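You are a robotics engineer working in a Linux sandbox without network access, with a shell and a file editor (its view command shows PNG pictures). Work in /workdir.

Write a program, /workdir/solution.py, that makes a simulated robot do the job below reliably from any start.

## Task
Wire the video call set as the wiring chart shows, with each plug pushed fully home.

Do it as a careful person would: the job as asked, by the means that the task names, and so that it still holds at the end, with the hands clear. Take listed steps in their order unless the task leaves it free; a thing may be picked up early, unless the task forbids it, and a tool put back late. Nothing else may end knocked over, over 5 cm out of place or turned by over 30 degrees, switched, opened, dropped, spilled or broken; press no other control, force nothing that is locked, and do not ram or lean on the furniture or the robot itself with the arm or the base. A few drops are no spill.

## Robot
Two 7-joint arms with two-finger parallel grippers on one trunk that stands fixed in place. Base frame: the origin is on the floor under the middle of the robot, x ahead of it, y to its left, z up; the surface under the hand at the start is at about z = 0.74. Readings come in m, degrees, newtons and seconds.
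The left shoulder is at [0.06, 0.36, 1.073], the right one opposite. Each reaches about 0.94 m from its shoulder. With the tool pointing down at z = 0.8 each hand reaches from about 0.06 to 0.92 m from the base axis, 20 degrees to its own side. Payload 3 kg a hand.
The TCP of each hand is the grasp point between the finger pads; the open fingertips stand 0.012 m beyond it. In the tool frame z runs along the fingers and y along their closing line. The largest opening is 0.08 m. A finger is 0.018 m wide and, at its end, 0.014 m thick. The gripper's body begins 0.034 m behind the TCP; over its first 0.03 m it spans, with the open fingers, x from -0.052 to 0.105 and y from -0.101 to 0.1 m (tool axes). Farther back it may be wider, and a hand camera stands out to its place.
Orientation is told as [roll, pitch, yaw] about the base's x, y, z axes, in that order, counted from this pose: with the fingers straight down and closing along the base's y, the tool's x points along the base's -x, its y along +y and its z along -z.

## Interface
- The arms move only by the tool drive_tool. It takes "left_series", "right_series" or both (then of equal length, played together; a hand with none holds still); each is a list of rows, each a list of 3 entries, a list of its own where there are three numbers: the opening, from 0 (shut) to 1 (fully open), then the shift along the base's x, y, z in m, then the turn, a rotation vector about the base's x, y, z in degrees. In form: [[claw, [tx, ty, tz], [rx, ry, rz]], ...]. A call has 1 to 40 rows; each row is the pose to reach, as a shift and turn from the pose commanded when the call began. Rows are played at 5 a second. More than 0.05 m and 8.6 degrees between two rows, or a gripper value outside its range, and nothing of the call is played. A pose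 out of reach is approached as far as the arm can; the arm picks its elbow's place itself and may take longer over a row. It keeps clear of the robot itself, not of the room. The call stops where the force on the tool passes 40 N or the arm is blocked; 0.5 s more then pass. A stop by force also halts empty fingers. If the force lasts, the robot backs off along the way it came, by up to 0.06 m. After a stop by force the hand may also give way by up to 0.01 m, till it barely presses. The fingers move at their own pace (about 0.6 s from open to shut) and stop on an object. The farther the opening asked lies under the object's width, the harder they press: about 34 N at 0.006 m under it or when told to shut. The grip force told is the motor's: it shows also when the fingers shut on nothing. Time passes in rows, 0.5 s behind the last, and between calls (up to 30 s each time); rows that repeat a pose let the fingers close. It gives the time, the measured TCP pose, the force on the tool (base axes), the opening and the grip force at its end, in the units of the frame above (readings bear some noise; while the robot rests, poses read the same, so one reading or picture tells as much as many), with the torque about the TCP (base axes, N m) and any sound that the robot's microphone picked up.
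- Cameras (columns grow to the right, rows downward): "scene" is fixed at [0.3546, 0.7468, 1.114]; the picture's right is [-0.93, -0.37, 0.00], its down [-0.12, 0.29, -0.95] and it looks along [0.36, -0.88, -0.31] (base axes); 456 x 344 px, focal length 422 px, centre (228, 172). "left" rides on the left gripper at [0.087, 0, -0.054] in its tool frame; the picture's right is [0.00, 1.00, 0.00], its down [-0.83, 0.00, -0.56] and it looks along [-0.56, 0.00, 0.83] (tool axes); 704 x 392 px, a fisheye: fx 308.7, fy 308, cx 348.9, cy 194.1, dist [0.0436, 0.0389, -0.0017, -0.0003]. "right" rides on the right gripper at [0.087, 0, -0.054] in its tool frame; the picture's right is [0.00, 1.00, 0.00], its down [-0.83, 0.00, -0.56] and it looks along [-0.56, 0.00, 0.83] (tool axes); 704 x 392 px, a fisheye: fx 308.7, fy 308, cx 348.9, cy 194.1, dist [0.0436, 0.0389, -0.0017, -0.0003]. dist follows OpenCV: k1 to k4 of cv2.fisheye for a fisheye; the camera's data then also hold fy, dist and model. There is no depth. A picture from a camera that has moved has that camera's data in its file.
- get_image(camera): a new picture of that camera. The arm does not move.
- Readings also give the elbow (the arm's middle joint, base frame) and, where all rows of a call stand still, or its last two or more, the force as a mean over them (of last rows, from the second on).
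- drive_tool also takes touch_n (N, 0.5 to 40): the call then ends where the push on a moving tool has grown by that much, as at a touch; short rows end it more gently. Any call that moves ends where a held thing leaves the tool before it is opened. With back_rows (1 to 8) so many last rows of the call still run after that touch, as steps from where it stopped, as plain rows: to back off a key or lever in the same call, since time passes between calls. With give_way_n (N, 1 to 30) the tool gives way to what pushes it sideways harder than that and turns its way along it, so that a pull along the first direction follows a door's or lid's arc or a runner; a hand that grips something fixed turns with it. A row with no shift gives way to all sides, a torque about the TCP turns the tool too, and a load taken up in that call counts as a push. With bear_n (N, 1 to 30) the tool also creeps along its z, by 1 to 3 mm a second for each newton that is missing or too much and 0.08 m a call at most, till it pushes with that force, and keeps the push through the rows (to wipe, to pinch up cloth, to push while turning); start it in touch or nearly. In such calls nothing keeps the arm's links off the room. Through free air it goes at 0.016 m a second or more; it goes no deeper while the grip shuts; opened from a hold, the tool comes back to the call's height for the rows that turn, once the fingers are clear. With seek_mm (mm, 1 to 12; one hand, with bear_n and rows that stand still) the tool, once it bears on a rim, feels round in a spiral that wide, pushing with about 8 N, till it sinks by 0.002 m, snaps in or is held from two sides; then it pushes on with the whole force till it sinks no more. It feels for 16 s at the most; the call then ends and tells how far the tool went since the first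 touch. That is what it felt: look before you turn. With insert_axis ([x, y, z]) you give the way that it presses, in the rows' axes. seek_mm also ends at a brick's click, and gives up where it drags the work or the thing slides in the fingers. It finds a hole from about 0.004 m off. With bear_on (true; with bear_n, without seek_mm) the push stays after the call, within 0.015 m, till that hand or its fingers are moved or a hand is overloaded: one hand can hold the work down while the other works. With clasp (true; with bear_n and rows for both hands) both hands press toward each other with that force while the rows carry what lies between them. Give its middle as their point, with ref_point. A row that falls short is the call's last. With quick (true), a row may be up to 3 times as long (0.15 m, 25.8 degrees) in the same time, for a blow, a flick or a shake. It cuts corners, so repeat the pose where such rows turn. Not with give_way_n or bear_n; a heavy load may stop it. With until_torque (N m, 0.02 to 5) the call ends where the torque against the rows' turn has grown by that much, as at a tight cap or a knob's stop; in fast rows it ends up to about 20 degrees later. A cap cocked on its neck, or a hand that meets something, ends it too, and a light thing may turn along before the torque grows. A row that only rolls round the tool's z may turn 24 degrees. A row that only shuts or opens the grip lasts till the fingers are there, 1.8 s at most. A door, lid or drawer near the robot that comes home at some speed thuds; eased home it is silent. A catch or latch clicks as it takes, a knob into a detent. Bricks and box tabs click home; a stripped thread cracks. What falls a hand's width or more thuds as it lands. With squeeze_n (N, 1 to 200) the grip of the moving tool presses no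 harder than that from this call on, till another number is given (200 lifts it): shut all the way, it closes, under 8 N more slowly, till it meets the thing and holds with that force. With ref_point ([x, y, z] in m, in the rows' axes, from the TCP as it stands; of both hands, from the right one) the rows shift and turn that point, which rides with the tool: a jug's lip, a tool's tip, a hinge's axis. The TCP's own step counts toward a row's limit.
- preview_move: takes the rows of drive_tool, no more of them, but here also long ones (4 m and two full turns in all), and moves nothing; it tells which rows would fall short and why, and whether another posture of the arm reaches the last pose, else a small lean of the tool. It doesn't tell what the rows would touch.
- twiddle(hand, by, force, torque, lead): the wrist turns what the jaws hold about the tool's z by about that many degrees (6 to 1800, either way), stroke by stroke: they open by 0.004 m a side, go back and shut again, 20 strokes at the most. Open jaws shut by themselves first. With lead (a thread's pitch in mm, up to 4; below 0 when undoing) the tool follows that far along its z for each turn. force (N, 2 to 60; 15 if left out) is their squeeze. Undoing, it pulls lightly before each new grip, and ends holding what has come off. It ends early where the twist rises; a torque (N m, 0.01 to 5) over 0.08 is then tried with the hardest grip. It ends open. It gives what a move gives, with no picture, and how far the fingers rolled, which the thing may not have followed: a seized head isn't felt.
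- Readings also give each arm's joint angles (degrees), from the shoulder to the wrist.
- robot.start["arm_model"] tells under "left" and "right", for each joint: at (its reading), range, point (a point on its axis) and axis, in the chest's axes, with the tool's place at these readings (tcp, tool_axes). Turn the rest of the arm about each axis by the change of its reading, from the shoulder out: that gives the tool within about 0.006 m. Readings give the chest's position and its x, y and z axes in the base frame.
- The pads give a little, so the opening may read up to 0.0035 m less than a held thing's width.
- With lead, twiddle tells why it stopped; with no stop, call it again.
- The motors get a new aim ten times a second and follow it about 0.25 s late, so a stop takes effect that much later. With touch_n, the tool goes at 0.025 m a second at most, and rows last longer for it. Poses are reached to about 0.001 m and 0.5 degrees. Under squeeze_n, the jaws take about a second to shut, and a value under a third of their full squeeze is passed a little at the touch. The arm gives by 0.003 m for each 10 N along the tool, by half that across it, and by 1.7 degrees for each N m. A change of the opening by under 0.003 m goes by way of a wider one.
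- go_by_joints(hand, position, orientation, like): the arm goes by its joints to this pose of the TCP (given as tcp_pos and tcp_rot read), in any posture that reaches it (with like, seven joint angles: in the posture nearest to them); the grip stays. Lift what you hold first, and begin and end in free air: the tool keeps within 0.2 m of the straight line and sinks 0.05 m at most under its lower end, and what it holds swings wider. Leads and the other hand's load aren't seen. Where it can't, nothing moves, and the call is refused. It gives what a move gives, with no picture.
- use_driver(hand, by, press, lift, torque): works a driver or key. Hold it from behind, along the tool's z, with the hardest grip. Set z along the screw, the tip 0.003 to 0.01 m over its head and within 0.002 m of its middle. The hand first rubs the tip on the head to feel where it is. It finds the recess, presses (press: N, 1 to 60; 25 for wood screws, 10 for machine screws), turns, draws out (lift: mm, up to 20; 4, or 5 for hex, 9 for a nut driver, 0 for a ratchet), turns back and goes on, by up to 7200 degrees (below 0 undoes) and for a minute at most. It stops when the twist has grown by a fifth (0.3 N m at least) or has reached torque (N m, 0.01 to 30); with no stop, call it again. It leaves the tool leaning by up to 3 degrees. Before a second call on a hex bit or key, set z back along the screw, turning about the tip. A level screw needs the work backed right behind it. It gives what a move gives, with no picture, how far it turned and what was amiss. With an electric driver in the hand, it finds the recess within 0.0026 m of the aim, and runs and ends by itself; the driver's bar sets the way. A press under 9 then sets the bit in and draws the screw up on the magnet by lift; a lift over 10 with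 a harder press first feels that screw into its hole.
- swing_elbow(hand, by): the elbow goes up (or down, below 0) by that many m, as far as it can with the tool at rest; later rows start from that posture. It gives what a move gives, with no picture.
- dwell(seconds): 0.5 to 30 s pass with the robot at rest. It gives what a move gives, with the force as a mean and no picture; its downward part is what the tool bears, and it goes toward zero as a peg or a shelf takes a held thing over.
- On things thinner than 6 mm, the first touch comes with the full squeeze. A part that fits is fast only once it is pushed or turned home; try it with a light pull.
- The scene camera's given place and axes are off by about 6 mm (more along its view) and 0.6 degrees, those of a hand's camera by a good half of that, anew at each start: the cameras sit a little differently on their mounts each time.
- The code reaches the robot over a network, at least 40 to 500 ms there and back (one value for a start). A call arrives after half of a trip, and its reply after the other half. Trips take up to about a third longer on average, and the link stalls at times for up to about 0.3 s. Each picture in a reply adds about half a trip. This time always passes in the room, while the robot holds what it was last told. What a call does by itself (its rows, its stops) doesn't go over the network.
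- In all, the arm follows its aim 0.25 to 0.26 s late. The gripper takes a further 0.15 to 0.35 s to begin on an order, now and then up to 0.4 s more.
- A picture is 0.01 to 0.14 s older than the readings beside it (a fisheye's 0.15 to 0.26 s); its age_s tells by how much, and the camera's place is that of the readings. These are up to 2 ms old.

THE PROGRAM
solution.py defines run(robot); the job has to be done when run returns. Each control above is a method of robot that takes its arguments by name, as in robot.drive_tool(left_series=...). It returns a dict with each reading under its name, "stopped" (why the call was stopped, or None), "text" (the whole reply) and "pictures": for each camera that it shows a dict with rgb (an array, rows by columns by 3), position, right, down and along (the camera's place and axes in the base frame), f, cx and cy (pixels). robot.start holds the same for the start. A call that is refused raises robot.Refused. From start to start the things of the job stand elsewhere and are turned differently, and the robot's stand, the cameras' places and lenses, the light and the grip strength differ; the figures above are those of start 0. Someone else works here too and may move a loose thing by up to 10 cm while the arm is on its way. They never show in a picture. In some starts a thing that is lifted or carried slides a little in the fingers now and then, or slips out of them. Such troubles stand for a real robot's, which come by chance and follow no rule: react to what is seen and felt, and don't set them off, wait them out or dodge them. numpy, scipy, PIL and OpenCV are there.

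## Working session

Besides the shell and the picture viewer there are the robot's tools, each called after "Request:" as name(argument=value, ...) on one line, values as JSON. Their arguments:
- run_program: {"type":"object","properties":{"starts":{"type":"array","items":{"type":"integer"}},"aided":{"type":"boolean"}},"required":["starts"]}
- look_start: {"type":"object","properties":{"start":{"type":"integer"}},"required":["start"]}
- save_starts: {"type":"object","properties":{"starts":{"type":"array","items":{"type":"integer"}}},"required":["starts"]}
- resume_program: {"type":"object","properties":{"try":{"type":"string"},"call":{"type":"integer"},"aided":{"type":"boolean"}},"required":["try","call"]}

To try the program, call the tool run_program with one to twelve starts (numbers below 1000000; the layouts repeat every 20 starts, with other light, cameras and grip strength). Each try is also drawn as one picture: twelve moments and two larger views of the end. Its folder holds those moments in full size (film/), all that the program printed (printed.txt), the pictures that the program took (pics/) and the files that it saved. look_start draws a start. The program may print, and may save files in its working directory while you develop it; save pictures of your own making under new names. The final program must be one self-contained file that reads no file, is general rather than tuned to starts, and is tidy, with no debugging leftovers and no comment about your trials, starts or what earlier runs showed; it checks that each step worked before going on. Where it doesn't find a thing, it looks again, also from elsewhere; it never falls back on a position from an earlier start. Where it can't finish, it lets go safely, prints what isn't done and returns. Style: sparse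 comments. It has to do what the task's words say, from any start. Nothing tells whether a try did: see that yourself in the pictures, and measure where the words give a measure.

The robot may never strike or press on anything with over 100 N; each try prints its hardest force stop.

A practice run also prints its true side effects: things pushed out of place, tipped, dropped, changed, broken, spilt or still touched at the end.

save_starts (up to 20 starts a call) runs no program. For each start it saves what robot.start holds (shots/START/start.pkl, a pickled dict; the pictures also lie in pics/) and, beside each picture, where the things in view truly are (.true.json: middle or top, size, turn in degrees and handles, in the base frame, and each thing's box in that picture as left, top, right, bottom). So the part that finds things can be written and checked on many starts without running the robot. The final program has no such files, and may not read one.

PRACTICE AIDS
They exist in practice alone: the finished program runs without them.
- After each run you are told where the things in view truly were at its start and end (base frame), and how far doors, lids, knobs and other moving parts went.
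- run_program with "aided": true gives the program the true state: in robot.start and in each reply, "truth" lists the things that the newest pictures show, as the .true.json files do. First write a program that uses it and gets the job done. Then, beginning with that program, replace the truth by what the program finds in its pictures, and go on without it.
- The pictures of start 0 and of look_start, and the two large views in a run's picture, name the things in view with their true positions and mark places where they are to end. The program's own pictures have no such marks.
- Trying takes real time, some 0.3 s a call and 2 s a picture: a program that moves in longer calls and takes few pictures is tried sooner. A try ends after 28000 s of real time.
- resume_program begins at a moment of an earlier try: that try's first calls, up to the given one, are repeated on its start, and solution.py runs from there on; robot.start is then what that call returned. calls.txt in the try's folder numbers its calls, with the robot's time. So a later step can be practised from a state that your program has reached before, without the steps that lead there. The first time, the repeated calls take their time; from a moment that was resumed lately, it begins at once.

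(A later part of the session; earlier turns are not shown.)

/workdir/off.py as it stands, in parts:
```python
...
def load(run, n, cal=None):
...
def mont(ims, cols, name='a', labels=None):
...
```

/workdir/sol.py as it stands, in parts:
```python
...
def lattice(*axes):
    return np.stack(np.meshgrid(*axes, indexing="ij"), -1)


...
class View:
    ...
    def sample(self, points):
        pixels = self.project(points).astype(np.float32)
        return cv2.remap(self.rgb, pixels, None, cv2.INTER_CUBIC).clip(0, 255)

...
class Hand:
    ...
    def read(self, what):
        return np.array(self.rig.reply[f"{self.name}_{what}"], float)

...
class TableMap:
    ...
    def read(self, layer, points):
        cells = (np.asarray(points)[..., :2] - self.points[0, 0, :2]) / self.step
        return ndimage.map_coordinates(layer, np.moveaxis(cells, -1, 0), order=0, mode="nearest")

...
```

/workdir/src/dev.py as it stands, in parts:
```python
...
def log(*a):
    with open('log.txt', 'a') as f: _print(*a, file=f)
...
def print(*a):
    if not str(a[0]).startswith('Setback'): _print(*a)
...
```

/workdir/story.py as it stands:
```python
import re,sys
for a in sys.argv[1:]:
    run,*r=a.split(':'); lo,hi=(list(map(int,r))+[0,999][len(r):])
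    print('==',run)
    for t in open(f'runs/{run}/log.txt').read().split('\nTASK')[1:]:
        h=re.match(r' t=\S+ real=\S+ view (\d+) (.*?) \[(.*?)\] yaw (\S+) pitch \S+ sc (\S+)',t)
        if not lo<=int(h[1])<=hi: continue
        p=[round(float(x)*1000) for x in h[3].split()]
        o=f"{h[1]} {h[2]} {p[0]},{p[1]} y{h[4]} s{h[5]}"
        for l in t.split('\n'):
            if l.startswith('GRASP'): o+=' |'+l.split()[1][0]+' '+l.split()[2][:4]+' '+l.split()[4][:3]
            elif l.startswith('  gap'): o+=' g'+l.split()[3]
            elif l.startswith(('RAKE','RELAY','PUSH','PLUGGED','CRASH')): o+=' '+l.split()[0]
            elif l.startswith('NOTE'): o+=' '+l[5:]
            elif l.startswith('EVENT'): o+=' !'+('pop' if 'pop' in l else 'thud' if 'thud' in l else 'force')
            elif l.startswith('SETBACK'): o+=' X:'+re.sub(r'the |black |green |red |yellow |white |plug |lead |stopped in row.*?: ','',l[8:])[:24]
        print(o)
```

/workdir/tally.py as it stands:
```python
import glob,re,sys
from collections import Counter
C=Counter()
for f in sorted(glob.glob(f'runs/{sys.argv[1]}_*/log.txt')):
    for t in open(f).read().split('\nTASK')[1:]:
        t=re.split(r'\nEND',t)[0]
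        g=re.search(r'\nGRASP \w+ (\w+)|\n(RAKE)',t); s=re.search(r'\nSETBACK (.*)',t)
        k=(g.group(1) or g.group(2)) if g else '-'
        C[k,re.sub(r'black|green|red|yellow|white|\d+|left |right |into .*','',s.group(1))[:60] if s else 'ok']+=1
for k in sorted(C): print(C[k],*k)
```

Request:
run_program(starts=[2,4,5,10,12,13,14,15,16,17,18,19], aided=true)

```text
start 2: the program ran to its end; ended at 966 s after 486 calls; force stops 2, the hardest at 40 N; side effects: none; picture: runs/012_start2/film.png
truly, at the start (base frame, m): black lead middle [0.733, 0.067, 0.743]; black plug middle [0.727, -0.194, 0.746], turned 179.0 degrees; black plug middle [0.738, 0.329, 0.746], turned -1.0 degrees; green lead middle [0.689, 0.197, 0.743]; green plug middle [0.641, -0.062, 0.746], turned 169.0 degrees; green plug middle [0.738, 0.456, 0.746], turned -11.0 degrees; red lead middle [0.684, -0.14, 0.743]; red plug middle [0.699, 0.121, 0.746], turned -3.0 degrees; red plug middle [0.669, -0.401, 0.746], turned 177.0 degrees; yellow lead middle [0.616, -0.107, 0.743]; yellow plug middle [0.598, 0.155, 0.746], turned 4.0 degrees; yellow plug middle [0.634, -0.37, 0.746], turned -176.0 degrees; white lead middle [0.522, 0.003, 0.743]; white plug middle [0.531, 0.265, 0.746], turned -2.0 degrees; white plug middle [0.513, -0.259, 0.746], turned 178.0 degrees
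truly, at the end (base frame, m): black lead middle [0.652, 0.243, 0.751]; black plug middle [0.78, 0.118, 0.766], turned -90.0 degrees; black plug middle [0.78, 0.365, 0.767], turned -90.0 degrees; green lead middle [0.649, 0.156, 0.753]; green plug middle [0.783, 0.044, 0.766], turned -91.0 degrees; green plug middle [0.783, 0.247, 0.766], turned -91.0 degrees; red lead middle [0.697, -0.183, 0.761]; red plug middle [0.781, -0.028, 0.766], turned -90.0 degrees; red plug middle [0.78, -0.185, 0.766], turned -89.0 degrees; yellow lead middle [0.657, -0.197, 0.751]; yellow plug middle [0.782, -0.064, 0.766], turned -89.0 degrees; yellow plug middle [0.782, -0.269, 0.767], turned -90.0 degrees; white lead middle [0.674, -0.233, 0.762]; white plug middle [0.781, -0.1, 0.767], turned 90.0 degrees; white plug middle [0.781, -0.395, 0.766], turned -91.0 degrees
All five leads are wired as the chart shows.

start 4: the program ran to its end; ended at 1251 s after 664 calls; force stops 0; side effects: none; picture: runs/012_start4/film.png
truly, at the start (base frame, m): black lead middle [0.712, 0.124, 0.743]; black plug middle [0.708, -0.137, 0.746], turned 180.0 degrees; black plug middle [0.715, 0.386, 0.746], turned -1.0 degrees; green lead middle [0.66, 0.048, 0.743]; green plug middle [0.704, -0.209, 0.746], turned -162.0 degrees; green plug middle [0.649, 0.311, 0.746], turned 5.0 degrees; red lead middle [0.671, -0.068, 0.744]; red plug middle [0.616, 0.188, 0.746], turned 10.0 degrees; red plug middle [0.725, -0.323, 0.746], turned -167.0 degrees; yellow lead middle [0.6, -0.204, 0.744]; yellow plug middle [0.508, 0.038, 0.747], turned 28.0 degrees; yellow plug middle [0.618, -0.462, 0.746], turned 177.0 degrees; white lead middle [0.578, -0.124, 0.743]; white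 plug middle [0.578, 0.138, 0.746], turned 0.0 degrees; white plug middle [0.58, -0.386, 0.746], turned -180.0 degrees
truly, at the end (base frame, m): black lead middle [0.614, 0.21, 0.753]; black plug middle [0.73, 0.118, 0.767], turned -90.0 degrees; black plug middle [0.73, 0.365, 0.767], turned -90.0 degrees; green lead middle [0.604, 0.174, 0.752]; green plug middle [0.733, 0.044, 0.766], turned -91.0 degrees; green plug middle [0.733, 0.247, 0.766], turned -90.0 degrees; red lead middle [0.606, -0.147, 0.752]; red plug middle [0.73, -0.028, 0.767], turned -90.0 degrees; red plug middle [0.73, -0.185, 0.766], turned -90.0 degrees; yellow lead middle [0.605, -0.197, 0.755]; yellow plug middle [0.732, -0.064, 0.767], turned -89.0 degrees; yellow plug middle [0.732, -0.269, 0.767], turned -89.0 degrees; white lead middle [0.613, -0.233, 0.754]; white plug middle [0.731, -0.1, 0.767], turned -90.0 degrees; white plug middle [0.731, -0.394, 0.766], turned -91.0 degrees
All five leads are wired as the chart shows.

start 5: the program ran to its end; ended at 1126 s after 461 calls; force stops 0; side effects: none; picture: runs/012_start5/film.png
truly, at the start (base frame, m): black lead middle [0.71, 0.012, 0.743]; black plug middle [0.768, -0.231, 0.75], turned -144.0 degrees; black plug middle [0.702, 0.27, 0.746], turned 9.0 degrees; green lead middle [0.729, 0.161, 0.743]; green plug middle [0.754, -0.102, 0.746], turned -175.0 degrees; green plug middle [0.706, 0.424, 0.746], turned 5.0 degrees; red lead middle [0.737, -0.167, 0.745]; red plug middle [0.663, 0.078, 0.746], turned 25.0 degrees; red plug middle [0.752, -0.423, 0.746], turned -174.0 degrees; yellow lead middle [0.699, -0.229, 0.744]; yellow plug middle [0.76, 0.027, 0.747], turned -17.0 degrees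; yellow plug middle [0.638, -0.485, 0.746], turned 167.0 degrees; white lead middle [0.526, -0.109, 0.743]; white plug middle [0.52, 0.152, 0.746], turned 1.0 degrees; white plug middle [0.531, -0.371, 0.746], turned -179.0 degrees
truly, at the end (base frame, m): black lead middle [0.653, 0.174, 0.754]; black plug middle [0.78, 0.068, 0.766], turned -90.0 degrees; black plug middle [0.78, 0.315, 0.767], turned -90.0 degrees; green lead middle [0.655, 0.122, 0.76]; green plug middle [0.783, -0.006, 0.766], turned 90.0 degrees; green plug middle [0.783, 0.197, 0.766], turned -90.0 degrees; red lead middle [0.667, -0.218, 0.756]; red plug middle [0.78, -0.078, 0.766], turned -89.0 degrees; red plug middle [0.777, -0.242, 0.764], turned -73.0 degrees; yellow lead middle [0.647, -0.215, 0.752]; yellow plug middle [0.782, -0.115, 0.767], turned -87.0 degrees; yellow plug middle [0.782, -0.319, 0.766], turned -90.0 degrees; white lead middle [0.661, -0.288, 0.753]; white plug middle [0.781, -0.15, 0.767], turned -89.0 degrees; white plug middle [0.781, -0.445, 0.766], turned -90.0 degrees
All five leads are wired as the chart shows.

start 10: the program ran to its end; ended at 1958 s after 1052 calls; force stops 3, the hardest at 53 N; side effects: none; picture: runs/012_start10/film.png
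truly, at the start (base frame, m): black lead middle [0.658, 0.075, 0.743]; black plug middle [0.671, -0.186, 0.746], turned -177.0 degrees; black plug middle [0.644, 0.337, 0.746], turned 3.0 degrees; green lead middle [0.596, -0.06, 0.743]; green plug middle [0.55, -0.319, 0.746], turned 165.0 degrees; green plug middle [0.618, 0.203, 0.746], turned -7.0 degrees; red lead middle [0.712, -0.192, 0.743]; red plug middle [0.717, 0.069, 0.746], turned -1.0 degrees; red plug middle [0.706, -0.454, 0.746], turned 179.0 degrees; yellow lead middle [0.597, -0.237, 0.744]; yellow plug middle [0.538, 0.016, 0.746], turned 7.0 degrees; yellow plug middle [0.636, -0.493, 0.746], turned 180.0 degrees; white lead middle [0.509, -0.025, 0.743]; white plug middle [0.551, 0.233, 0.746], turned -9.0 degrees; white plug middle [0.466, -0.284, 0.746], turned 171.0 degrees
truly, at the end (base frame, m): black lead middle [0.603, 0.186, 0.752]; black plug middle [0.73, 0.068, 0.767], turned -90.0 degrees; black plug middle [0.73, 0.315, 0.767], turned -90.0 degrees; green lead middle [0.693, -0.04, 0.765]; green plug middle [0.585, 0.029, 0.746], turned 68.0 degrees; green plug middle [0.733, -0.006, 0.766], turned -82.0 degrees; red lead middle [0.634, -0.225, 0.758]; red plug middle [0.73, -0.078, 0.766], turned -89.0 degrees; red plug middle [0.73, -0.235, 0.766], turned -90.0 degrees; yellow lead middle [0.616, -0.207, 0.75]; yellow plug middle [0.732, -0.114, 0.766], turned -90.0 degrees; yellow plug middle [0.732, -0.319, 0.766], turned -90.0 degrees; white lead middle [0.628, -0.281, 0.757]; white plug middle [0.73, -0.15, 0.767], turned -86.0 degrees; white plug middle [0.731, -0.445, 0.766], turned -91.0 degrees
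Not done: green lead at speakerphone IN

start 12: the program ran to its end; ended at 1266 s after 722 calls; force stops 0; side effects: none; picture: runs/012_start12/film.png
truly, at the start (base frame, m): black lead middle [0.732, 0.183, 0.743]; black plug middle [0.738, -0.078, 0.746], turned -179.0 degrees; black plug middle [0.725, 0.445, 0.746], turned 1.0 degrees; green lead middle [0.654, 0.152, 0.744]; green plug middle [0.655, -0.112, 0.746], turned 176.0 degrees; green plug middle [0.635, 0.416, 0.746], turned 3.0 degrees; red lead middle [0.672, -0.097, 0.746]; red plug middle [0.674, 0.161, 0.746], turned -7.0 degrees; red plug middle [0.687, -0.357, 0.746], turned -177.0 degrees; yellow lead middle [0.667, -0.008, 0.743]; yellow plug middle [0.599, 0.242, 0.746], turned 8.0 degrees; yellow plug middle [0.729, -0.26, 0.746], turned -176.0 degrees; white lead middle [0.538, 0.031, 0.743]; white plug middle [0.532, 0.292, 0.746], turned 1.0 degrees; white plug middle [0.543, -0.231, 0.746], turned -179.0 degrees; wiring chart middle [1.042, 0.094, 0.896], turned -83.0 degrees
truly, at the end (base frame, m): black lead middle [0.652, 0.241, 0.752]; black plug middle [0.78, 0.118, 0.767], turned -90.0 degrees; black plug middle [0.78, 0.365, 0.766], turned -90.0 degrees; green lead middle [0.65, 0.162, 0.752]; green plug middle [0.783, 0.044, 0.766], turned -91.0 degrees; green plug middle [0.783, 0.247, 0.766], turned -90.0 degrees; red lead middle [0.649, -0.13, 0.755]; red plug middle [0.78, -0.028, 0.767], turned -90.0 degrees; red plug middle [0.78, -0.185, 0.766], turned -90.0 degrees; yellow lead middle [0.648, -0.166, 0.752]; yellow plug middle [0.782, -0.064, 0.766], turned -89.0 degrees; yellow plug middle [0.782, -0.269, 0.766], turned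 -90.0 degrees; white lead middle [0.719, -0.241, 0.772]; white plug middle [0.613, -0.099, 0.747], turned -83.0 degrees; white plug middle [0.781, -0.395, 0.766], turned -89.0 degrees
Not done: white lead at hub DC

start 13: the program ran to its end; ended at 798 s after 350 calls; force stops 0; side effects: none; picture: runs/012_start13/film.png
truly, at the start (base frame, m): black lead middle [0.649, 0.011, 0.743]; black plug middle [0.664, -0.25, 0.746], turned -177.0 degrees; black plug middle [0.634, 0.272, 0.746], turned 3.0 degrees; green lead middle [0.56, 0.105, 0.743]; green plug middle [0.585, -0.157, 0.746], turned -175.0 degrees; green plug middle [0.535, 0.368, 0.746], turned 5.0 degrees; red lead middle [0.617, -0.078, 0.743]; red plug middle [0.623, 0.183, 0.746], turned -1.0 degrees; red plug middle [0.611, -0.34, 0.746], turned 179.0 degrees; yellow lead middle [0.561, -0.202, 0.743]; yellow plug middle [0.533, 0.06, 0.746], turned 6.0 degrees; yellow plug middle [0.589, -0.464, 0.746], turned -174.0 degrees; white lead middle [0.484, -0.04, 0.743]; white plug middle [0.494, 0.222, 0.746], turned -2.0 degrees; white plug middle [0.473, -0.301, 0.746], turned 178.0 degrees
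truly, at the end (base frame, m): black lead middle [0.602, 0.195, 0.753]; black plug middle [0.73, 0.068, 0.767], turned -90.0 degrees; black plug middle [0.73, 0.315, 0.766], turned -90.0 degrees; green lead middle [0.599, 0.107, 0.753]; green plug middle [0.733, -0.006, 0.766], turned -90.0 degrees; green plug middle [0.733, 0.197, 0.766], turned -91.0 degrees; red lead middle [0.606, -0.196, 0.755]; red plug middle [0.73, -0.078, 0.767], turned -90.0 degrees; red plug middle [0.73, -0.235, 0.766], turned -90.0 degrees; yellow lead middle [0.598, -0.214, 0.751]; yellow plug middle [0.732, -0.114, 0.767], turned -89.0 degrees; yellow plug middle [0.732, -0.319, 0.766], turned -90.0 degrees; white lead middle [0.61, -0.292, 0.756]; white plug middle [0.731, -0.15, 0.767], turned -89.0 degrees; white plug middle [0.731, -0.445, 0.767], turned -91.0 degrees
All five leads are wired as the chart shows.

start 14: the program ran to its end; ended at 1177 s after 575 calls; force stops 1, the hardest at 40 N; side effects: none; picture: runs/012_start14/film.png
truly, at the start (base frame, m): black lead middle [0.726, -0.03, 0.743]; black plug middle [0.715, -0.291, 0.746], turned 178.0 degrees; black plug middle [0.737, 0.231, 0.746], turned -2.0 degrees; green lead middle [0.66, 0.094, 0.743]; green plug middle [0.635, -0.169, 0.746], turned 174.0 degrees; green plug middle [0.686, 0.357, 0.746], turned -6.0 degrees; red lead middle [0.686, -0.101, 0.743]; red plug middle [0.687, 0.16, 0.746], turned 0.0 degrees; red plug middle [0.685, -0.363, 0.746], turned 180.0 degrees; yellow lead middle [0.587, -0.226, 0.743]; yellow plug middle [0.595, 0.037, 0.746], turned -2.0 degrees; yellow plug middle [0.579, -0.49, 0.746], turned 178.0 degrees; white lead middle [0.563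, 0.033, 0.743]; white plug middle [0.585, 0.294, 0.746], turned -5.0 degrees; white plug middle [0.541, -0.228, 0.746], turned 175.0 degrees
truly, at the end (base frame, m): black lead middle [0.653, 0.194, 0.753]; black plug middle [0.78, 0.068, 0.767], turned -90.0 degrees; black plug middle [0.78, 0.315, 0.767], turned -90.0 degrees; green lead middle [0.65, 0.113, 0.752]; green plug middle [0.783, -0.006, 0.766], turned -90.0 degrees; green plug middle [0.783, 0.197, 0.766], turned -89.0 degrees; red lead middle [0.649, -0.178, 0.754]; red plug middle [0.78, -0.079, 0.766], turned -89.0 degrees; red plug middle [0.78, -0.235, 0.767], turned -89.0 degrees; yellow lead middle [0.647, -0.214, 0.754]; yellow plug middle [0.782, -0.115, 0.767], turned -87.0 degrees; yellow plug middle [0.782, -0.319, 0.767], turned -90.0 degrees; white lead middle [0.66, -0.298, 0.756]; white plug middle [0.781, -0.15, 0.766], turned -89.0 degrees; white plug middle [0.781, -0.445, 0.767], turned -90.0 degrees
All five leads are wired as the chart shows.

start 15: the program ran to its end; ended at 1424 s after 825 calls; force stops 1, the hardest at 40 N; side effects: none; picture: runs/012_start15/film.png
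truly, at the start (base frame, m): black lead middle [0.643, 0.08, 0.743]; black plug middle [0.62, -0.18, 0.746], turned 172.0 degrees; black plug middle [0.654, 0.342, 0.746], turned -2.0 degrees; green lead middle [0.516, 0.158, 0.743]; green plug middle [0.532, -0.105, 0.746], turned -175.0 degrees; green plug middle [0.501, 0.421, 0.746], turned 2.0 degrees; red lead middle [0.648, -0.072, 0.743]; red plug middle [0.67, 0.188, 0.746], turned -5.0 degrees; red plug middle [0.625, -0.334, 0.746], turned 173.0 degrees; yellow lead middle [0.493, 0.018, 0.743]; yellow plug middle [0.476, 0.28, 0.746], turned 10.0 degrees; yellow plug middle [0.491, -0.245, 0.746], turned 180.0 degrees; white lead middle [0.467, 0.006, 0.744]; white plug middle [0.429, 0.255, 0.746], turned -5.0 degrees; white plug middle [0.537, -0.242, 0.746], turned -171.0 degrees; wiring chart middle [0.943, 0.116, 0.896], turned -85.0 degrees
truly, at the end (base frame, m): black lead middle [0.553, 0.344, 0.752]; black plug middle [0.68, 0.218, 0.767], turned -90.0 degrees; black plug middle [0.68, 0.465, 0.767], turned -90.0 degrees; green lead middle [0.551, 0.262, 0.752]; green plug middle [0.683, 0.144, 0.766], turned -89.0 degrees; green plug middle [0.683, 0.347, 0.766], turned -89.0 degrees; red lead middle [0.63, -0.058, 0.747]; red plug middle [0.526, 0.107, 0.746], turned -147.0 degrees; red plug middle [0.68, -0.085, 0.767], turned -90.0 degrees; yellow lead middle [0.549, -0.071, 0.752]; yellow plug middle [0.682, 0.036, 0.766], turned -91.0 degrees; yellow plug middle [0.682, -0.169, 0.767], turned -90.0 degrees; white lead middle [0.59, -0.131, 0.756]; white plug middle [0.68, 0.0, 0.767], turned -89.0 degrees; white plug middle [0.68, -0.296, 0.767], turned -89.0 degrees
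Not done: red lead at hub USB 2

start 16: the program ran to its end; ended at 821 s after 402 calls; force stops 0; side effects: none; picture: runs/012_start16/film.png
truly, at the start (base frame, m): black lead middle [0.728, 0.034, 0.743]; black plug middle [0.72, -0.227, 0.746], turned 178.0 degrees; black plug middle [0.736, 0.295, 0.746], turned -2.0 degrees; green lead middle [0.605, 0.043, 0.743]; green plug middle [0.637, -0.218, 0.746], turned -171.0 degrees; green plug middle [0.556, 0.3, 0.746], turned 10.0 degrees; red lead middle [0.699, -0.232, 0.743]; red plug middle [0.679, 0.029, 0.746], turned 4.0 degrees; red plug middle [0.718, -0.493, 0.746], turned -176.0 degrees; yellow lead middle [0.564, -0.175, 0.743]; yellow plug middle [0.596, 0.084, 0.747], turned -16.0 degrees; yellow plug middle [0.551, -0.437, 0.746], turned 174.0 degrees; white lead middle [0.586, 0.023, 0.745]; white plug middle [0.614, 0.282, 0.746], turned -3.0 degrees; white plug middle [0.548, -0.236, 0.747], turned 169.0 degrees
truly, at the end (base frame, m): black lead middle [0.652, 0.186, 0.752]; black plug middle [0.78, 0.068, 0.766], turned -90.0 degrees; black plug middle [0.78, 0.315, 0.767], turned -90.0 degrees; green lead middle [0.651, 0.106, 0.753]; green plug middle [0.783, -0.006, 0.766], turned -90.0 degrees; green plug middle [0.783, 0.197, 0.766], turned -90.0 degrees; red lead middle [0.659, -0.178, 0.752]; red plug middle [0.78, -0.078, 0.767], turned -90.0 degrees; red plug middle [0.78, -0.235, 0.767], turned -89.0 degrees; yellow lead middle [0.656, -0.193, 0.753]; yellow plug middle [0.782, -0.114, 0.767], turned -89.0 degrees; yellow plug middle [0.782, -0.319, 0.766], turned -89.0 degrees; white lead middle [0.673, -0.272, 0.758]; white plug middle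 [0.78, -0.15, 0.767], turned -89.0 degrees; white plug middle [0.78, -0.445, 0.767], turned -90.0 degrees
All five leads are wired as the chart shows.

start 17: the program ran to its end; ended at 944 s after 465 calls; force stops 0; side effects: none; picture: runs/012_start17/film.png
truly, at the start (base frame, m): black lead middle [0.738, 0.17, 0.744]; black plug middle [0.681, -0.084, 0.746], turned 162.0 degrees; black plug middle [0.751, 0.428, 0.746], turned 6.0 degrees; green lead middle [0.616, 0.018, 0.743]; green plug middle [0.602, -0.245, 0.746], turned 177.0 degrees; green plug middle [0.629, 0.282, 0.746], turned -3.0 degrees; red lead middle [0.726, -0.031, 0.743]; red plug middle [0.692, 0.226, 0.746], turned 3.0 degrees; red plug middle [0.754, -0.289, 0.746], turned 180.0 degrees; yellow lead middle [0.585, -0.126, 0.743]; yellow plug middle [0.575, 0.137, 0.746], turned 4.0 degrees; yellow plug middle [0.57, -0.389, 0.746], turned 175.0 degrees; white lead middle [0.553, 0.021, 0.743]; white plug middle [0.543, 0.282, 0.746], turned 2.0 degrees; white plug middle [0.563, -0.241, 0.746], turned -178.0 degrees
truly, at the end (base frame, m): black lead middle [0.653, 0.242, 0.751]; black plug middle [0.78, 0.118, 0.766], turned -90.0 degrees; black plug middle [0.78, 0.365, 0.766], turned -90.0 degrees; green lead middle [0.646, 0.153, 0.755]; green plug middle [0.783, 0.044, 0.766], turned -91.0 degrees; green plug middle [0.783, 0.247, 0.766], turned -91.0 degrees; red lead middle [0.668, -0.171, 0.755]; red plug middle [0.78, -0.028, 0.767], turned -90.0 degrees; red plug middle [0.777, -0.192, 0.764], turned -72.0 degrees; yellow lead middle [0.656, -0.179, 0.754]; yellow plug middle [0.782, -0.064, 0.766], turned -90.0 degrees; yellow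 plug middle [0.782, -0.269, 0.766], turned -90.0 degrees; white lead middle [0.66, -0.239, 0.755]; white plug middle [0.78, -0.1, 0.767], turned -90.0 degrees; white plug middle [0.781, -0.395, 0.766], turned -91.0 degrees
All five leads are wired as the chart shows.

start 18: the program ran to its end; ended at 1675 s after 880 calls; force stops 0; side effects: none; picture: runs/012_start18/film.png
truly, at the start (base frame, m): black lead middle [0.656, 0.147, 0.743]; black plug middle [0.668, -0.114, 0.746], turned -177.0 degrees; black plug middle [0.643, 0.409, 0.746], turned 3.0 degrees; green lead middle [0.579, 0.14, 0.743]; green plug middle [0.552, -0.122, 0.746], turned 174.0 degrees; green plug middle [0.606, 0.403, 0.746], turned -6.0 degrees; red lead middle [0.601, -0.024, 0.744]; red plug middle [0.577, 0.237, 0.746], turned 7.0 degrees; red plug middle [0.616, -0.285, 0.746], turned -177.0 degrees; yellow lead middle [0.501, -0.004, 0.743]; yellow plug middle [0.474, 0.258, 0.746], turned 6.0 degrees; yellow plug middle [0.527, -0.266, 0.746], turned -174.0 degrees; white lead middle [0.427, -0.074, 0.743]; white plug middle [0.426, 0.187, 0.746], turned 0.0 degrees; white plug middle [0.427, -0.336, 0.746], turned -180.0 degrees
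truly, at the end (base frame, m): black lead middle [0.552, 0.302, 0.753]; black plug middle [0.68, 0.168, 0.767], turned -90.0 degrees; black plug middle [0.68, 0.415, 0.767], turned -90.0 degrees; green lead middle [0.574, 0.233, 0.754]; green plug middle [0.683, 0.094, 0.766], turned -91.0 degrees; green plug middle [0.683, 0.297, 0.766], turned -90.0 degrees; red lead middle [0.558, -0.093, 0.755]; red plug middle [0.68, 0.022, 0.766], turned -90.0 degrees; red plug middle [0.68, -0.135, 0.767], turned -90.0 degrees; yellow lead middle [0.504, -0.158, 0.764]; yellow plug middle [0.459, -0.281, 0.747], turned -78.0 degrees; yellow plug middle [0.682, -0.219, 0.767], turned -90.0 degrees; white lead middle [0.572, -0.175, 0.763]; white plug middle [0.681, -0.05, 0.767], turned 82.0 degrees; white plug middle [0.681, -0.345, 0.765], turned -90.0 degrees
Not done: yellow lead at hub NET

start 19: the program ran to its end; ended at 1525 s after 797 calls; force stops 1, the hardest at 40 N; side effects: none; picture: runs/012_start19/film.png
truly, at the start (base frame, m): black lead middle [0.672, 0.129, 0.743]; black plug middle [0.686, -0.132, 0.746], turned -177.0 degrees; black plug middle [0.658, 0.391, 0.746], turned 3.0 degrees; green lead middle [0.539, 0.137, 0.743]; green plug middle [0.561, -0.126, 0.746], turned -175.0 degrees; green plug middle [0.516, 0.4, 0.746], turned 5.0 degrees; red lead middle [0.593, 0.091, 0.743]; red plug middle [0.552, 0.349, 0.746], turned 9.0 degrees; red plug middle [0.63, -0.167, 0.746], turned -172.0 degrees; yellow lead middle [0.58, -0.02, 0.743]; yellow plug middle [0.561, 0.242, 0.746], turned 1.0 degrees; yellow plug middle [0.605, -0.283, 0.746], turned -176.0 degrees; white lead middle [0.49, -0.012, 0.743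]; white plug middle [0.475, 0.249, 0.746], turned 3.0 degrees; white plug middle [0.504, -0.274, 0.746], turned -177.0 degrees
truly, at the end (base frame, m): black lead middle [0.602, 0.342, 0.752]; black plug middle [0.73, 0.218, 0.766], turned -90.0 degrees; black plug middle [0.73, 0.464, 0.766], turned -89.0 degrees; green lead middle [0.6, 0.262, 0.751]; green plug middle [0.733, 0.144, 0.766], turned -89.0 degrees; green plug middle [0.733, 0.347, 0.766], turned -90.0 degrees; red lead middle [0.6, -0.032, 0.753]; red plug middle [0.73, 0.072, 0.766], turned -90.0 degrees; red plug middle [0.73, -0.085, 0.766], turned -90.0 degrees; yellow lead middle [0.512, -0.101, 0.718]; yellow plug middle [0.412, -0.069, 0.543], turned 59.0 degrees; yellow plug middle [0.732, -0.169, 0.766], turned -90.0 degrees; white lead middle [0.609, -0.15, 0.756]; white plug middle [0.73, 0.0, 0.767], turned -86.0 degrees; white plug middle [0.731, -0.295, 0.766], turned -90.0 degrees
Not done: yellow lead at hub NET
```

```bash
cd /workdir; cat > comb.py <<'E'
from off import *
import sys,re
ims=[];lab=[];res=.0029
for run in sys.argv[2:]:
    run=f'{sys.argv[1]}_start{run}'; L=open(f'runs/{run}/log.txt').read()
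    C=[int(x) for x in re.findall(r'COMB t=\S+ view (\d+)',L)]
    print(run,C,re.findall(r'NOTE combed to (.*)|SETBACK (.*beside the leads)',L))
    if C:
      for n in (C[0]-1,C[-1]+1):
        ims.append(np.hstack([load(run,k).sample(lattice(np.arange(.02,-.34,-res),ys,[.004])[:,:,0]) for k,ys in ((n,np.arange(.48,0,-res)),(n+1,np.arange(0,-.48,-res)))])); lab.append(f'{run[9:]} {n}')
mont(ims,4,labels=lab)
E
python3 comb.py 012 2 4 5 10 12 13 14 15 16 17 18 19
```

```text
012_start2 [60] [('[[-0.14, 0.38], [-0.14, -0.33]]', '')]
012_start4 [72, 74] [('[[-0.2, 0.22], [-0.2, -0.17]]', ''), ('[[-0.19, 0.31], [-0.19, -0.26]]', '')]
012_start5 [56, 58, 60] [('[[-0.15, 0.19], [-0.15, -0.14]]', ''), ('[[-0.19, -0.26]]', ''), ('[[-0.2, 0.28]]', '')]
012_start10 [55] [('[[-0.14, 0.38], [-0.14, -0.34]]', '')]
012_start12 [56] [('[[-0.14, 0.39], [-0.14, -0.34]]', '')]
012_start13 [41] [('[[-0.2, 0.3], [-0.2, -0.25]]', '')]
012_start14 [41] [('[[-0.14, 0.39], [-0.14, -0.34]]', '')]
012_start15 [55] [('[[-0.13, 0.38], [-0.14, -0.34]]', '')]
012_start16 [41, 43, 45] [('[[-0.18, 0.19], [-0.18, -0.15]]', ''), ('[[-0.18, 0.2], [-0.18, -0.15]]', ''), ('[[-0.18, 0.2], [-0.18, -0.15]]', '')]
012_start17 [51] [('[[-0.14, 0.39], [-0.14, -0.34]]', '')]
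012_start18 [60, 62, 79] [('[[-0.2, 0.22], [-0.21, -0.18]]', ''), ('[[-0.14, -0.34]]', ''), ('[[-0.21, 0.26]]', '')]
012_start19 [58] [('[[-0.17, 0.36], [-0.17, -0.31]]', '')]
```

View /workdir/v/a.png

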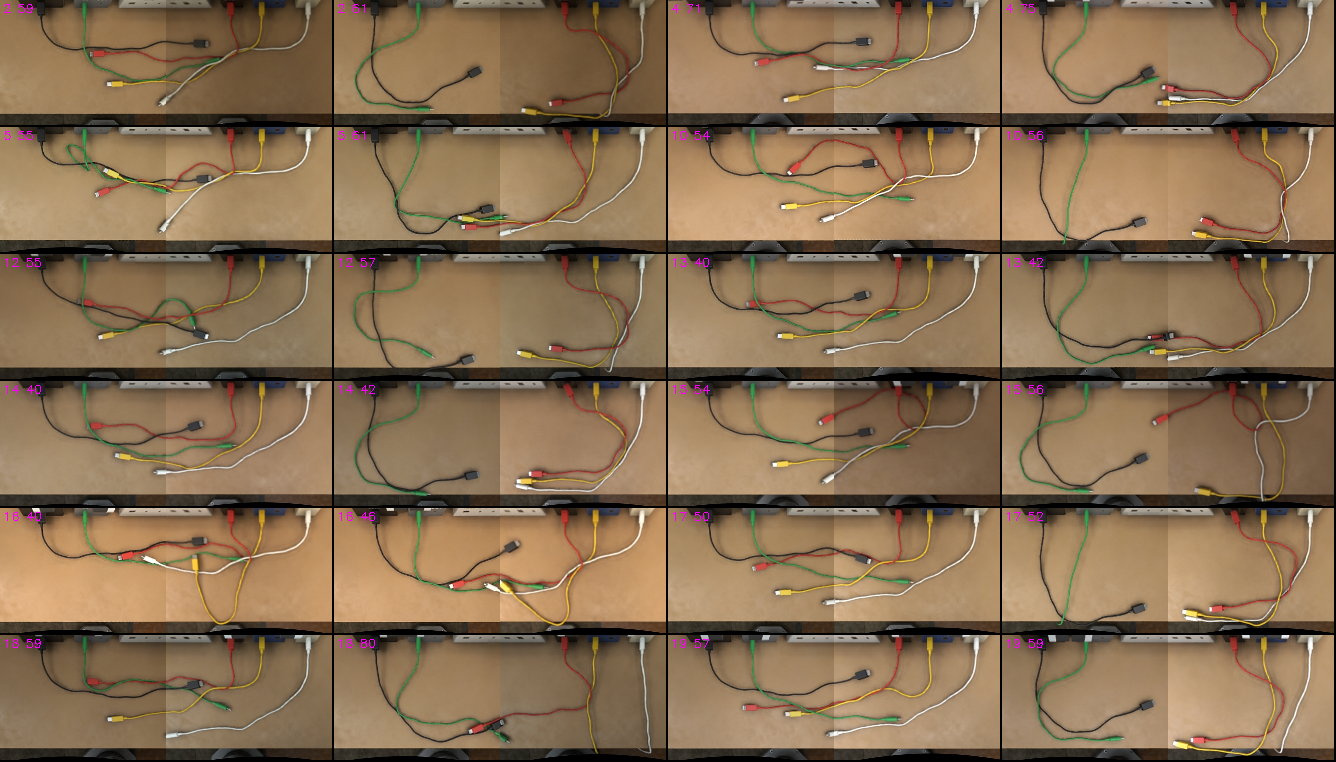

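```bash
cd /workdir && for s in 16 5 13 14; do awk '/^COMB/{c++} c==1,/NOTE combed/' runs/012_start$s/log.txt | sed -n '4,/combed/p' | head -12 | sed -e 's/ J \[[^]]*\]//; s/ err \[[^]]*\]//; s/\] \[[^]]*\] F/] F/; s/gap [0-9.]*//' | grep touch | cut -c1-200; echo; done; python3 tally.py 012
```

```text
  . 269.4 l [-0.0589  0.1937  0.0144] F [0.2, -0.6, 0.1]  {'touch_n': 3}   
  . 271.6 r [-0.0603 -0.157   0.0143] F [0.0, -0.2, 0.0]  {'touch_n': 3}   
  . 276.0 l [-0.1461  0.2022  0.0146] F [1.4, 0.0, 0.8]  {'touch_n': 5}   
  . 276.0 r [-0.1485 -0.1626  0.0153] F [0.3, 0.0, -0.3]  {'touch_n': 5}   
  . 278.6 l [-0.1851  0.2064  0.0141] F [0.8, -1.0, 0.9]  {'touch_n': 5} NOTOK stopped in row 10 (left hand): the force on the tool changed by as much as was asked; the commanded pose now l 
  . 278.6 r [-0.184  -0.1636  0.0129] F [1.1, -0.3, 0.5]  {'touch_n': 5} NOTOK stopped in row 10 (left hand): the force on the tool changed by as much as was asked; the commanded pose now l 

  . 439.9 l [-0.0605  0.1834  0.0134] F [0.4, 0.2, 0.2]  {'touch_n': 3}   
  . 442.5 r [-0.0596 -0.1479  0.0132] F [0.4, 0.2, 0.9]  {'touch_n': 3}   
  . 447.2 l [-0.1482  0.2013  0.0127] F [1.9, 0.0, 0.8]  {'touch_n': 5}   
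  . 447.2 r [-0.1449 -0.1583  0.0138] F [4.8, -0.2, 1.2]  {'touch_n': 5}   
  . 449.0 l [-0.1607  0.2027  0.0139] F [0.5, -1.1, -0.5]  {'touch_n': 5} NOTOK stopped in row 4 (right hand): the force on the tool changed by as much as was asked; the commanded pose now l 
  . 449.0 r [-0.1559 -0.1592  0.0139] F [2.5, -0.3, 0.1]  {'touch_n': 5} NOTOK stopped in row 4 (right hand): the force on the tool changed by as much as was asked; the commanded pose now l 

  . 273.5 l [-0.0609  0.2043  0.014 ] F [-0.4, -0.1, 0.0]  {'touch_n': 3}   
  . 275.9 r [-0.0596 -0.1485  0.0132] F [-0.2, 0.4, 0.0]  {'touch_n': 3}   
  . 280.4 l [-0.1479  0.2082  0.0144] F [1.5, -0.4, 0.6]  {'touch_n': 5}   
  . 280.4 r [-0.148  -0.1579  0.0134] F [2.6, -0.1, 0.0]  {'touch_n': 5}   
  . 284.9 l [-0.2128  0.2449  0.0141] F [1.3, -0.9, 0.1]  {'touch_n': 5}   
  . 284.9 r [-0.2129 -0.1982  0.0136] F [2.1, -0.3, -0.5]  {'touch_n': 5}   
  . 288.9 l [-0.205   0.3109  0.0135] F [-0.2, -1.7, 0.3]  {'touch_n': 5} NOTOK stopped in row 16 (right hand): the force on the tool changed by as much as was asked; the commanded pose now  
  . 288.9 r [-0.2042 -0.2619  0.014 ] F [3.6, 2.7, 0.0]  {'touch_n': 5} NOTOK stopped in row 16 (right hand): the force on the tool changed by as much as was asked; the commanded pose now  

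  . 298.2 l [-0.0603  0.2045  0.0145] F [0.3, -0.4, -0.1]  {'touch_n': 3}   
  . 300.5 r [-0.0597 -0.1587  0.0141] F [0.0, 0.2, 0.3]  {'touch_n': 3}   
  . 305.0 l [-0.147   0.2076  0.015 ] F [0.7, -0.3, -0.1]  {'touch_n': 5}   
  . 305.0 r [-0.147  -0.162   0.0136] F [2.3, -0.4, 0.7]  {'touch_n': 5}   
  . 309.6 l [-0.2126  0.2449  0.0133] F [0.5, -0.3, -0.1]  {'touch_n': 5}   
  . 309.6 r [-0.2121 -0.1991  0.0136] F [2.2, -0.8, 0.5]  {'touch_n': 5}   
  . 314.1 l [-0.1993  0.3306  0.0135] F [-0.1, -0.4, -0.5]  {'touch_n': 5}   
  . 314.1 r [-0.1974 -0.2843  0.0147] F [3.4, 3.2, 0.3]  {'touch_n': 5}   
  . 318.6 l [-0.1442  0.4006  0.0137] F [0.4, -0.1, 0.3]  {'touch_n': 5}   
  . 318.6 r [-0.1454 -0.3542  0.0146] F [0.0, 1.6, 0.0]  {'touch_n': 5}   

1 - stopped in row  (hand): the force on the tool passed its lim
9 - the  plug is no longer where it was seen
19 RAKE ok
64 body ok
1 body the fingers did not close on the  lead alone
1 body the fingers met something beside the  lead
25 cable ok
1 cable the fingers did not close on the  lead alone
6 cable the fingers met something beside the  lead
3 cable the hand fell short
134 inserting ok
1 inserting stopped in row  (hand): the held thing the tool; the command
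2 inserting the fingers did not close on the  lead alone
1 inserting the fingers met something beside the  lead
```

```bash
cd /workdir && python3 - <<'E'
s=open('story.py').read()
s=s.replace("('RAKE','RELAY','PUSH','PLUGGED','CRASH')","('RAKE','RELAY','PLUGGED','CRASH','COMB')").replace("            elif l.startswith('NOTE'): o+=' '+l[5:]","            elif l.startswith('PUSH'): o+=' P' if 'True' in l else ' p-'\n            elif l.startswith('INSPECTED') and 'False' in l: o+=' OUT:'+l[10:].split(' False')[0]\n            elif l.startswith('NOTE') and 'combed' not in l: o+=' '+l[5:]").replace('o=f"{h[1]} {h[2]} ','o=f"{h[1]} {h[2][:3]} {h[2].split()[-1][:3]} ').replace("print(o)","print(o.replace('PLUGGED','IN'))")
open('story.py','w').write(s)
E
python3 story.py 012_start10:45 012_start12:50 012_start19:50; grep -h "PUSH camera" runs/012_start{5,17}/log.txt;  grep -B12 "INSPECTED camera" runs/012_start17/log.txt | tail -13 | sed -e 's/ J \[[^]]*\]//; s/ err \[[^]]*\]//' | cut -c1-170
```

```text
== 012_start10
45 mon bla -103,380 y90 s0.97 |l inse 0.4 g-0.8 IN
50 cam red -192,-402 y-105 s0.98 |r inse 0.8 g-0.6 IN COMB
57 hub yel -290,-96 y82 s0.98 |r inse 0.8 g-0.7 IN
62 hub bla -254,85 y-75 s0.95 |l inse 0.4 g-0.9 IN
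67 hub red -280,-52 y90 s0.99 |r inse 0.4 g-0.9 IN
72 hub whi -330,-332 y-179 s0.00 |r cabl 3.6 g-1.2
76 hub whi -282,-534 y-173 s0.98 |r body 2.1 g-1.1
81 hub whi -242,-524 y-173 s0.98 |r body 2.1 g-1.3 !thud
86 hub gre -329,304 y171 s0.00 |r cabl 3.6 g-0.9 !force !force
90 hub gre -152,-54 y0 s0.99 !force X:force on tool passed its !force !force
92 hub gre -37,-4 y22 s0.97 |r cabl 3.8 g-2.0 !pop !pop
96 hub whi -187,-590 y-142 s0.95 |r body 2.1 g-0.8 OUT:speakerphone IN
109 Non gre -36,-226 y30 s0.95 X:is no longer where it wa
113 Non gre -40,-227 y22 s0.95 X:is no longer where it wa
117 Non gre -40,-230 y22 s0.95 X:is no longer where it wa
121 Non gre -38,-230 y30 s0.95 X:is no longer where it wa
125 spe gre -13,-216 y30 s0.93 RELAY X:is no longer where it wa
129 spe gre -16,-220 y30 s0.94 RELAY X:is no longer where it wa
133 spe gre -26,-226 y30 s0.95 RELAY X:is no longer where it wa
137 spe gre -14,-224 y30 s0.93 RELAY X:is no longer where it wa
141 spe gre -13,-221 y30 s0.93 RELAY X:is no longer where it wa
145 spe gre -175,-251 y-128 s0.82 RELAY |r body 2.1 X:fingers did not close on
150 spe gre -170,-245 y-112 s0.86 RELAY |r cabl 3.6 X:fingers met something be
154 spe gre -170,-245 y-112 s0.84 RELAY |r body 3.6 g-1.5
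159 spe gre -252,-146 y-142 s0.97 |l body 2.1 g-1.3
164 spe gre -234,-94 y-158 s0.98 |l body 2.1 g-1.2 !thud !thud
169 spe gre -223,-46 y-173 s0.98 |l body 2.1 g-1.0
174 spe gre -216,14 y172 s0.99 |l body 2.1 g-1.2
179 hub whi -226,-563 y-158 s0.98 |r body 2.1 g-1.4 !thud
184 hub whi -218,-574 y-158 s0.97 |r body 2.1 g-1.0
189 hub gre -187,-275 y-83 s0.94 |r inse 0.4 g-1.1 IN
194 hub whi -186,-542 y-158 s0.98 |r body 2.1 g-1.4
199 hub whi -194,-515 y-173 s0.98 |r body 2.1 g-1.0
204 hub whi -202,-488 y180 s0.98 |r body 2.1 g-1.2
209 hub whi -200,-444 y165 s0.96 |r body 2.1 g-1.1
214 hub whi -204,-401 y142 s0.94 |r body 2.1 g-0.9
219 hub whi -187,-348 y105 s0.90 |r inse 0.7 g-1.3 IN P P P P X:fingers met something be P P P P
== 012_start12
51 mon bla -106,318 y82 s0.97 |l inse 1.9 g-0.9 IN COMB
58 hub bla -284,96 y-75 s0.95 |l inse 0.4 g-0.8 IN
63 hub gre -266,216 y-120 s0.94 |l inse 1.1 g-1.2 IN
68 hub yel -270,-78 y82 s0.99 |r inse 0.4 g-0.9 IN
73 hub whi -327,-316 y166 s0.00 |r cabl 3.6 g-1.8
77 hub whi -330,-499 y-165 s0.00 |r cabl 3.6 g-1.6
81 hub whi -240,-182 y-165 s0.94 |r body 2.7 g-1.3
86 hub whi -196,-150 y-158 s0.96 |r body 3.2 g-1.4
91 hub whi -170,-123 y-173 s0.98 |r cabl 3.6 g-1.7
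95 hub red -186,-104 y53 s0.79 |r inse 1.2 X:fingers did not close on
100 hub red -166,-117 y38 s0.99 |r inse 2.6 g-1.1 IN
105 hub whi -182,-204 y-150 s0.94 |r body 2.2 g-1.4
110 hub whi -186,-120 y-173 s0.98 |r body 2.9 g-1.4
115 hub whi -170,-129 y-173 s0.96 |r body 2.2 g-1.7
120 hub whi -170,-106 y180 s0.96 |r body 2.9 g-1.5
125 hub whi -169,-134 y-165 s0.97 |r body 2.1 g-1.3
130 hub whi -182,-108 y-173 s0.96 |r body 2.9 g-1.4
135 hub whi -170,-136 y-165 s0.98 |r body 2.1 g-1.1
140 hub whi -172,-104 y180 s0.96 |r body 2.9 g-1.2
145 hub whi -175,-132 y-165 s0.97 |r body 2.1 g-1.4 P P P P P P P P P
== 012_start19
53 cam red -144,-206 y-45 s0.98 |r inse 0.7 g-0.8 IN COMB
60 hub gre -280,154 y-83 s0.94 |l inse 0.4 g-1.5 IN
65 hub red -283,-90 y90 s1.00 |l inse 0.4 g-0.8 IN
70 hub bla -182,60 y-60 s0.93 |l inse 1.1 g-1.0 IN
75 hub whi -328,-325 y168 s0.00 |r cabl 3.6 g-1.3
79 hub whi -328,-508 y-162 s0.00 |r cabl 3.6 g-1.2
83 hub yel -328,-226 y-173 s0.00 |l cabl 3.6 g-1.2 X:left hand fell short
87 hub whi -259,-154 y-173 s0.88 |r body 2.9 g-1.6
92 hub whi -187,-93 y172 s0.83 |r body 2.9 g-1.2
97 hub yel -328,-170 y172 s0.00 |l cabl 5.1 g-1.6 X:left hand fell short
101 hub whi -163,-111 y158 s0.94 |r body 2.1 !force g-0.9
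106 hub yel -182,-223 y156 s0.00 RAKE !pop OUT:router NET 1
118 rou yel -58,-252 y-15 s0.98 |r inse 0.4 g-1.0 IN
123 hub whi -169,-144 y68 s0.93 |r inse 0.5 g-1.1 IN
128 hub yel -327,-208 y177 s0.00 |l cabl 6.6 g-1.3 X:left hand fell short
132 hub yel -329,-174 y179 s0.00 RAKE
136 hub yel -330,-176 y178 s0.00 RAKE
140 hub yel -327,-177 y177 s0.00 RAKE
144 hub yel -330,-185 y-176 s0.00 RAKE
148 hub yel -330,-184 y-177 s0.00 RAKE
152 hub yel -330,-187 y-172 s0.00 RAKE
156 hub yel -330,-179 y-175 s0.00 RAKE
160 hub yel -326,-180 y-176 s0.00 RAKE
164 hub yel -328,-181 y-177 s0.00 RAKE
168 hub yel -329,-186 y-170 s0.00 RAKE P P P P P P P P P
```

```bash
cd /workdir && python3 story.py 012_start17:44 012_start5:50 012_start15 012_start18:52:150 | cut -c1-170; grep -A8 "PUSH router" runs/012_start17/log.txt | tail -3 | cut -c1-200; python3 -c "
import pickle;m=pickle.load(open('shots/1/start.pkl','rb'))['arm_model'];print(m['left']['range'])"
```

```text
== 012_start17
46 pow whi -234,-249 y-90 s0.93 |r inse 0.4 g-1.4 IN COMB
53 hub bla -269,86 y-75 s0.95 |l inse 0.4 g-0.8 IN
58 hub whi -302,-197 y89 s0.00 |r cabl 3.7 g-1.2
62 hub whi -268,-98 y158 s0.89 |r cabl 3.9 g-1.5
66 hub yel -142,-62 y30 s0.97 |r body 2.6 g-0.8
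71 hub yel -124,-110 y15 s0.98 |r inse 0.4 g-1.2 IN
76 hub red -275,-134 y90 s0.99 |r inse 0.4 g-1.3 IN
81 hub whi -166,-18 y82 s0.86 |r inse 0.4 g-1.7 IN
86 hub gre -328,313 y166 s0.00 |l cabl 3.6 g-2.0
90 hub gre -244,140 y-83 s0.95 |l inse 0.4 g-1.5 IN P P X:fingers met something be P P P P P P P
== 012_start5
51 cam red -167,-327 y-75 s0.97 |r inse 0.5 g-0.6 IN COMB COMB COMB
62 hub whi -284,-18 y105 s0.83 |r inse 1.3 g-1.5 IN
67 hub bla -216,39 y-83 s0.96 |l inse 1.4 g-0.7 IN
72 hub red -270,87 y90 s0.99 |r cabl 4.8 g-0.5
76 hub yel -166,-60 y53 s0.98 |r inse 0.4 g-0.7 IN
81 hub red -216,-21 y105 s0.96 |r inse 1.3 g-0.7 IN
86 hub gre -239,-2 y-83 s0.92 |r inse 0.4 g-1.2 IN P P X:fingers met something be P P P P P P P
== 012_start15
16 Non bla -43,236 y90 s0.96 |l body 3.1 g0.0
21 Non red -26,79 y82 s0.96 RAKE !force
25 pow whi -160,-352 y-83 s0.97 |r inse 0.4 g-1.4 IN
30 spe gre -198,312 y90 s0.91 |l inse 0.4 g-1.1 IN
35 cam red -73,-443 y-98 s0.99 |r body 2.7 g-0.6
40 cam red -164,-450 y-105 s0.99 |r inse 0.8 g-0.4 IN
45 mon bla -115,264 y75 s0.95 |l inse 0.4 g-0.7 IN
50 rou yel -208,-353 y-90 s0.97 |r inse 0.4 g-0.9 IN COMB
57 hub yel -298,-107 y82 s0.97 |l inse 0.4 g-0.6 IN
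62 hub bla -204,79 y-68 s0.96 |l inse 0.4 g-0.6 IN
67 hub gre -296,247 y-90 s0.99 |l inse 0.4 g-0.7 IN
72 hub whi -330,-212 y167 s0.00 |r cabl 3.6 g-1.0
76 hub whi -328,-264 y168 s0.00 |r cabl 3.6 g-0.6
80 hub whi -284,-216 y120 s0.91 |r inse 1.1 g-1.1 IN
85 hub red -88,16 y128 s0.88 RAKE
89 hub red -164,16 y128 s0.97 |l body 2.1 g-0.4
94 hub red -168,-10 y128 s0.94 |l body 2.1 g-0.4
99 hub red -186,-29 y135 s0.97 |l body 2.1 g-0.9
104 hub red -138,1 y128 s0.96 |l body 2.1 g-0.8
109 hub red -166,-12 y128 s0.94 |l body 2.1 g-0.7
114 hub red -178,-29 y135 s0.97 |l body 2.1 g-0.8
119 hub red -139,-2 y120 s0.94 |l body 2.1 g-0.7
124 hub red -157,-2 y128 s0.95 |l body 2.1 g-0.7
129 hub red -180,-14 y128 s0.95 |l body 2.1 g-0.7
134 hub red -199,-23 y128 s0.99 |l body 2.1 g-0.9
139 hub red -156,-14 y120 s0.93 |l body 2.1 g-0.7
144 hub red -187,-24 y128 s0.98 |l body 2.1 g-0.8
149 hub red -142,-5 y112 s0.94 |l body 2.1 g-0.5 P P P P P P P P P
== 012_start18
55 spe gre -236,309 y128 s0.93 |l inse 1.3 g-0.8 IN COMB COMB !pop OUT:camera USB
69 Non red -42,-226 y60 s0.99 |r body 3.0 g-0.9
74 cam red -116,-236 y82 s0.98 |r inse 0.5 g-0.8 IN COMB
81 hub whi -329,-435 y-175 s0.00 |r cabl 3.6 g-1.3
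85 hub yel -328,-274 y-163 s0.00 |r cabl 3.6 g-1.1
89 hub whi -202,-260 y22 s0.91 |r inse 0.6 g-1.0 IN
94 hub yel -327,-145 y168 s0.00 |r cabl 3.6 g-1.1
98 hub yel -230,-336 y-60 s0.95 |r inse 0.4 g-2.9 roll 89
103 hub yel -185,-308 y-38 s0.93 |r inse 0.4 g-2.5 roll 88
108 hub gre -274,-6 y-120 s0.97 |l inse 1.3 g-1.2 IN
113 hub bla -206,18 y-90 s0.67 |l inse 1.0 g-0.7 IN
118 hub red -188,86 y90 s0.98 |l inse 0.4 g-0.8 IN
123 hub yel -251,-350 y-75 s0.96 |r inse 0.4 g-2.6 roll 89
128 hub yel -200,-309 y-53 s0.91 |r inse 0.4 g-2.5 roll 89
133 hub yel -254,-334 y-75 s0.96 |r inse 0.4 g-2.7 roll 89
138 hub yel -220,-326 y-60 s0.93 |r inse 0.4 g-2.6 roll 89
143 hub yel -179,-300 y-38 s0.93 |r inse 0.4 g-2.6 roll 89
148 hub yel -244,-338 y-68 s0.96 |r inse 0.4 g-2.3 roll 89
  . view 96 right
  fit [96] red [-0.0187 -0.1993  0.0263] yaw 16 pitch 0.9 sc 0.92 moved [-2.6 -6.3  0.3] [16.3  0.   0.9] TRUEERR [-0.1  0.4  0.6] yaw -2 tilt 91
  . 740.2 r [-0.1098 -0.2074  0.0968] [-29.7  -0.2 -11.9] err [ 0.2 -0.1  0.2] F [-0.2, 0.7, 0.4] gap 0.0239 J [ 26  34 -11 111  -6  28  52]    
[[-164.0, 164.0], [-99.0, 99.0], [-164.0, 164.0], [6.0, 174.0], [-164.0, 164.0], [-33.0, 179.0], [-209.0, 119.0]]
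```

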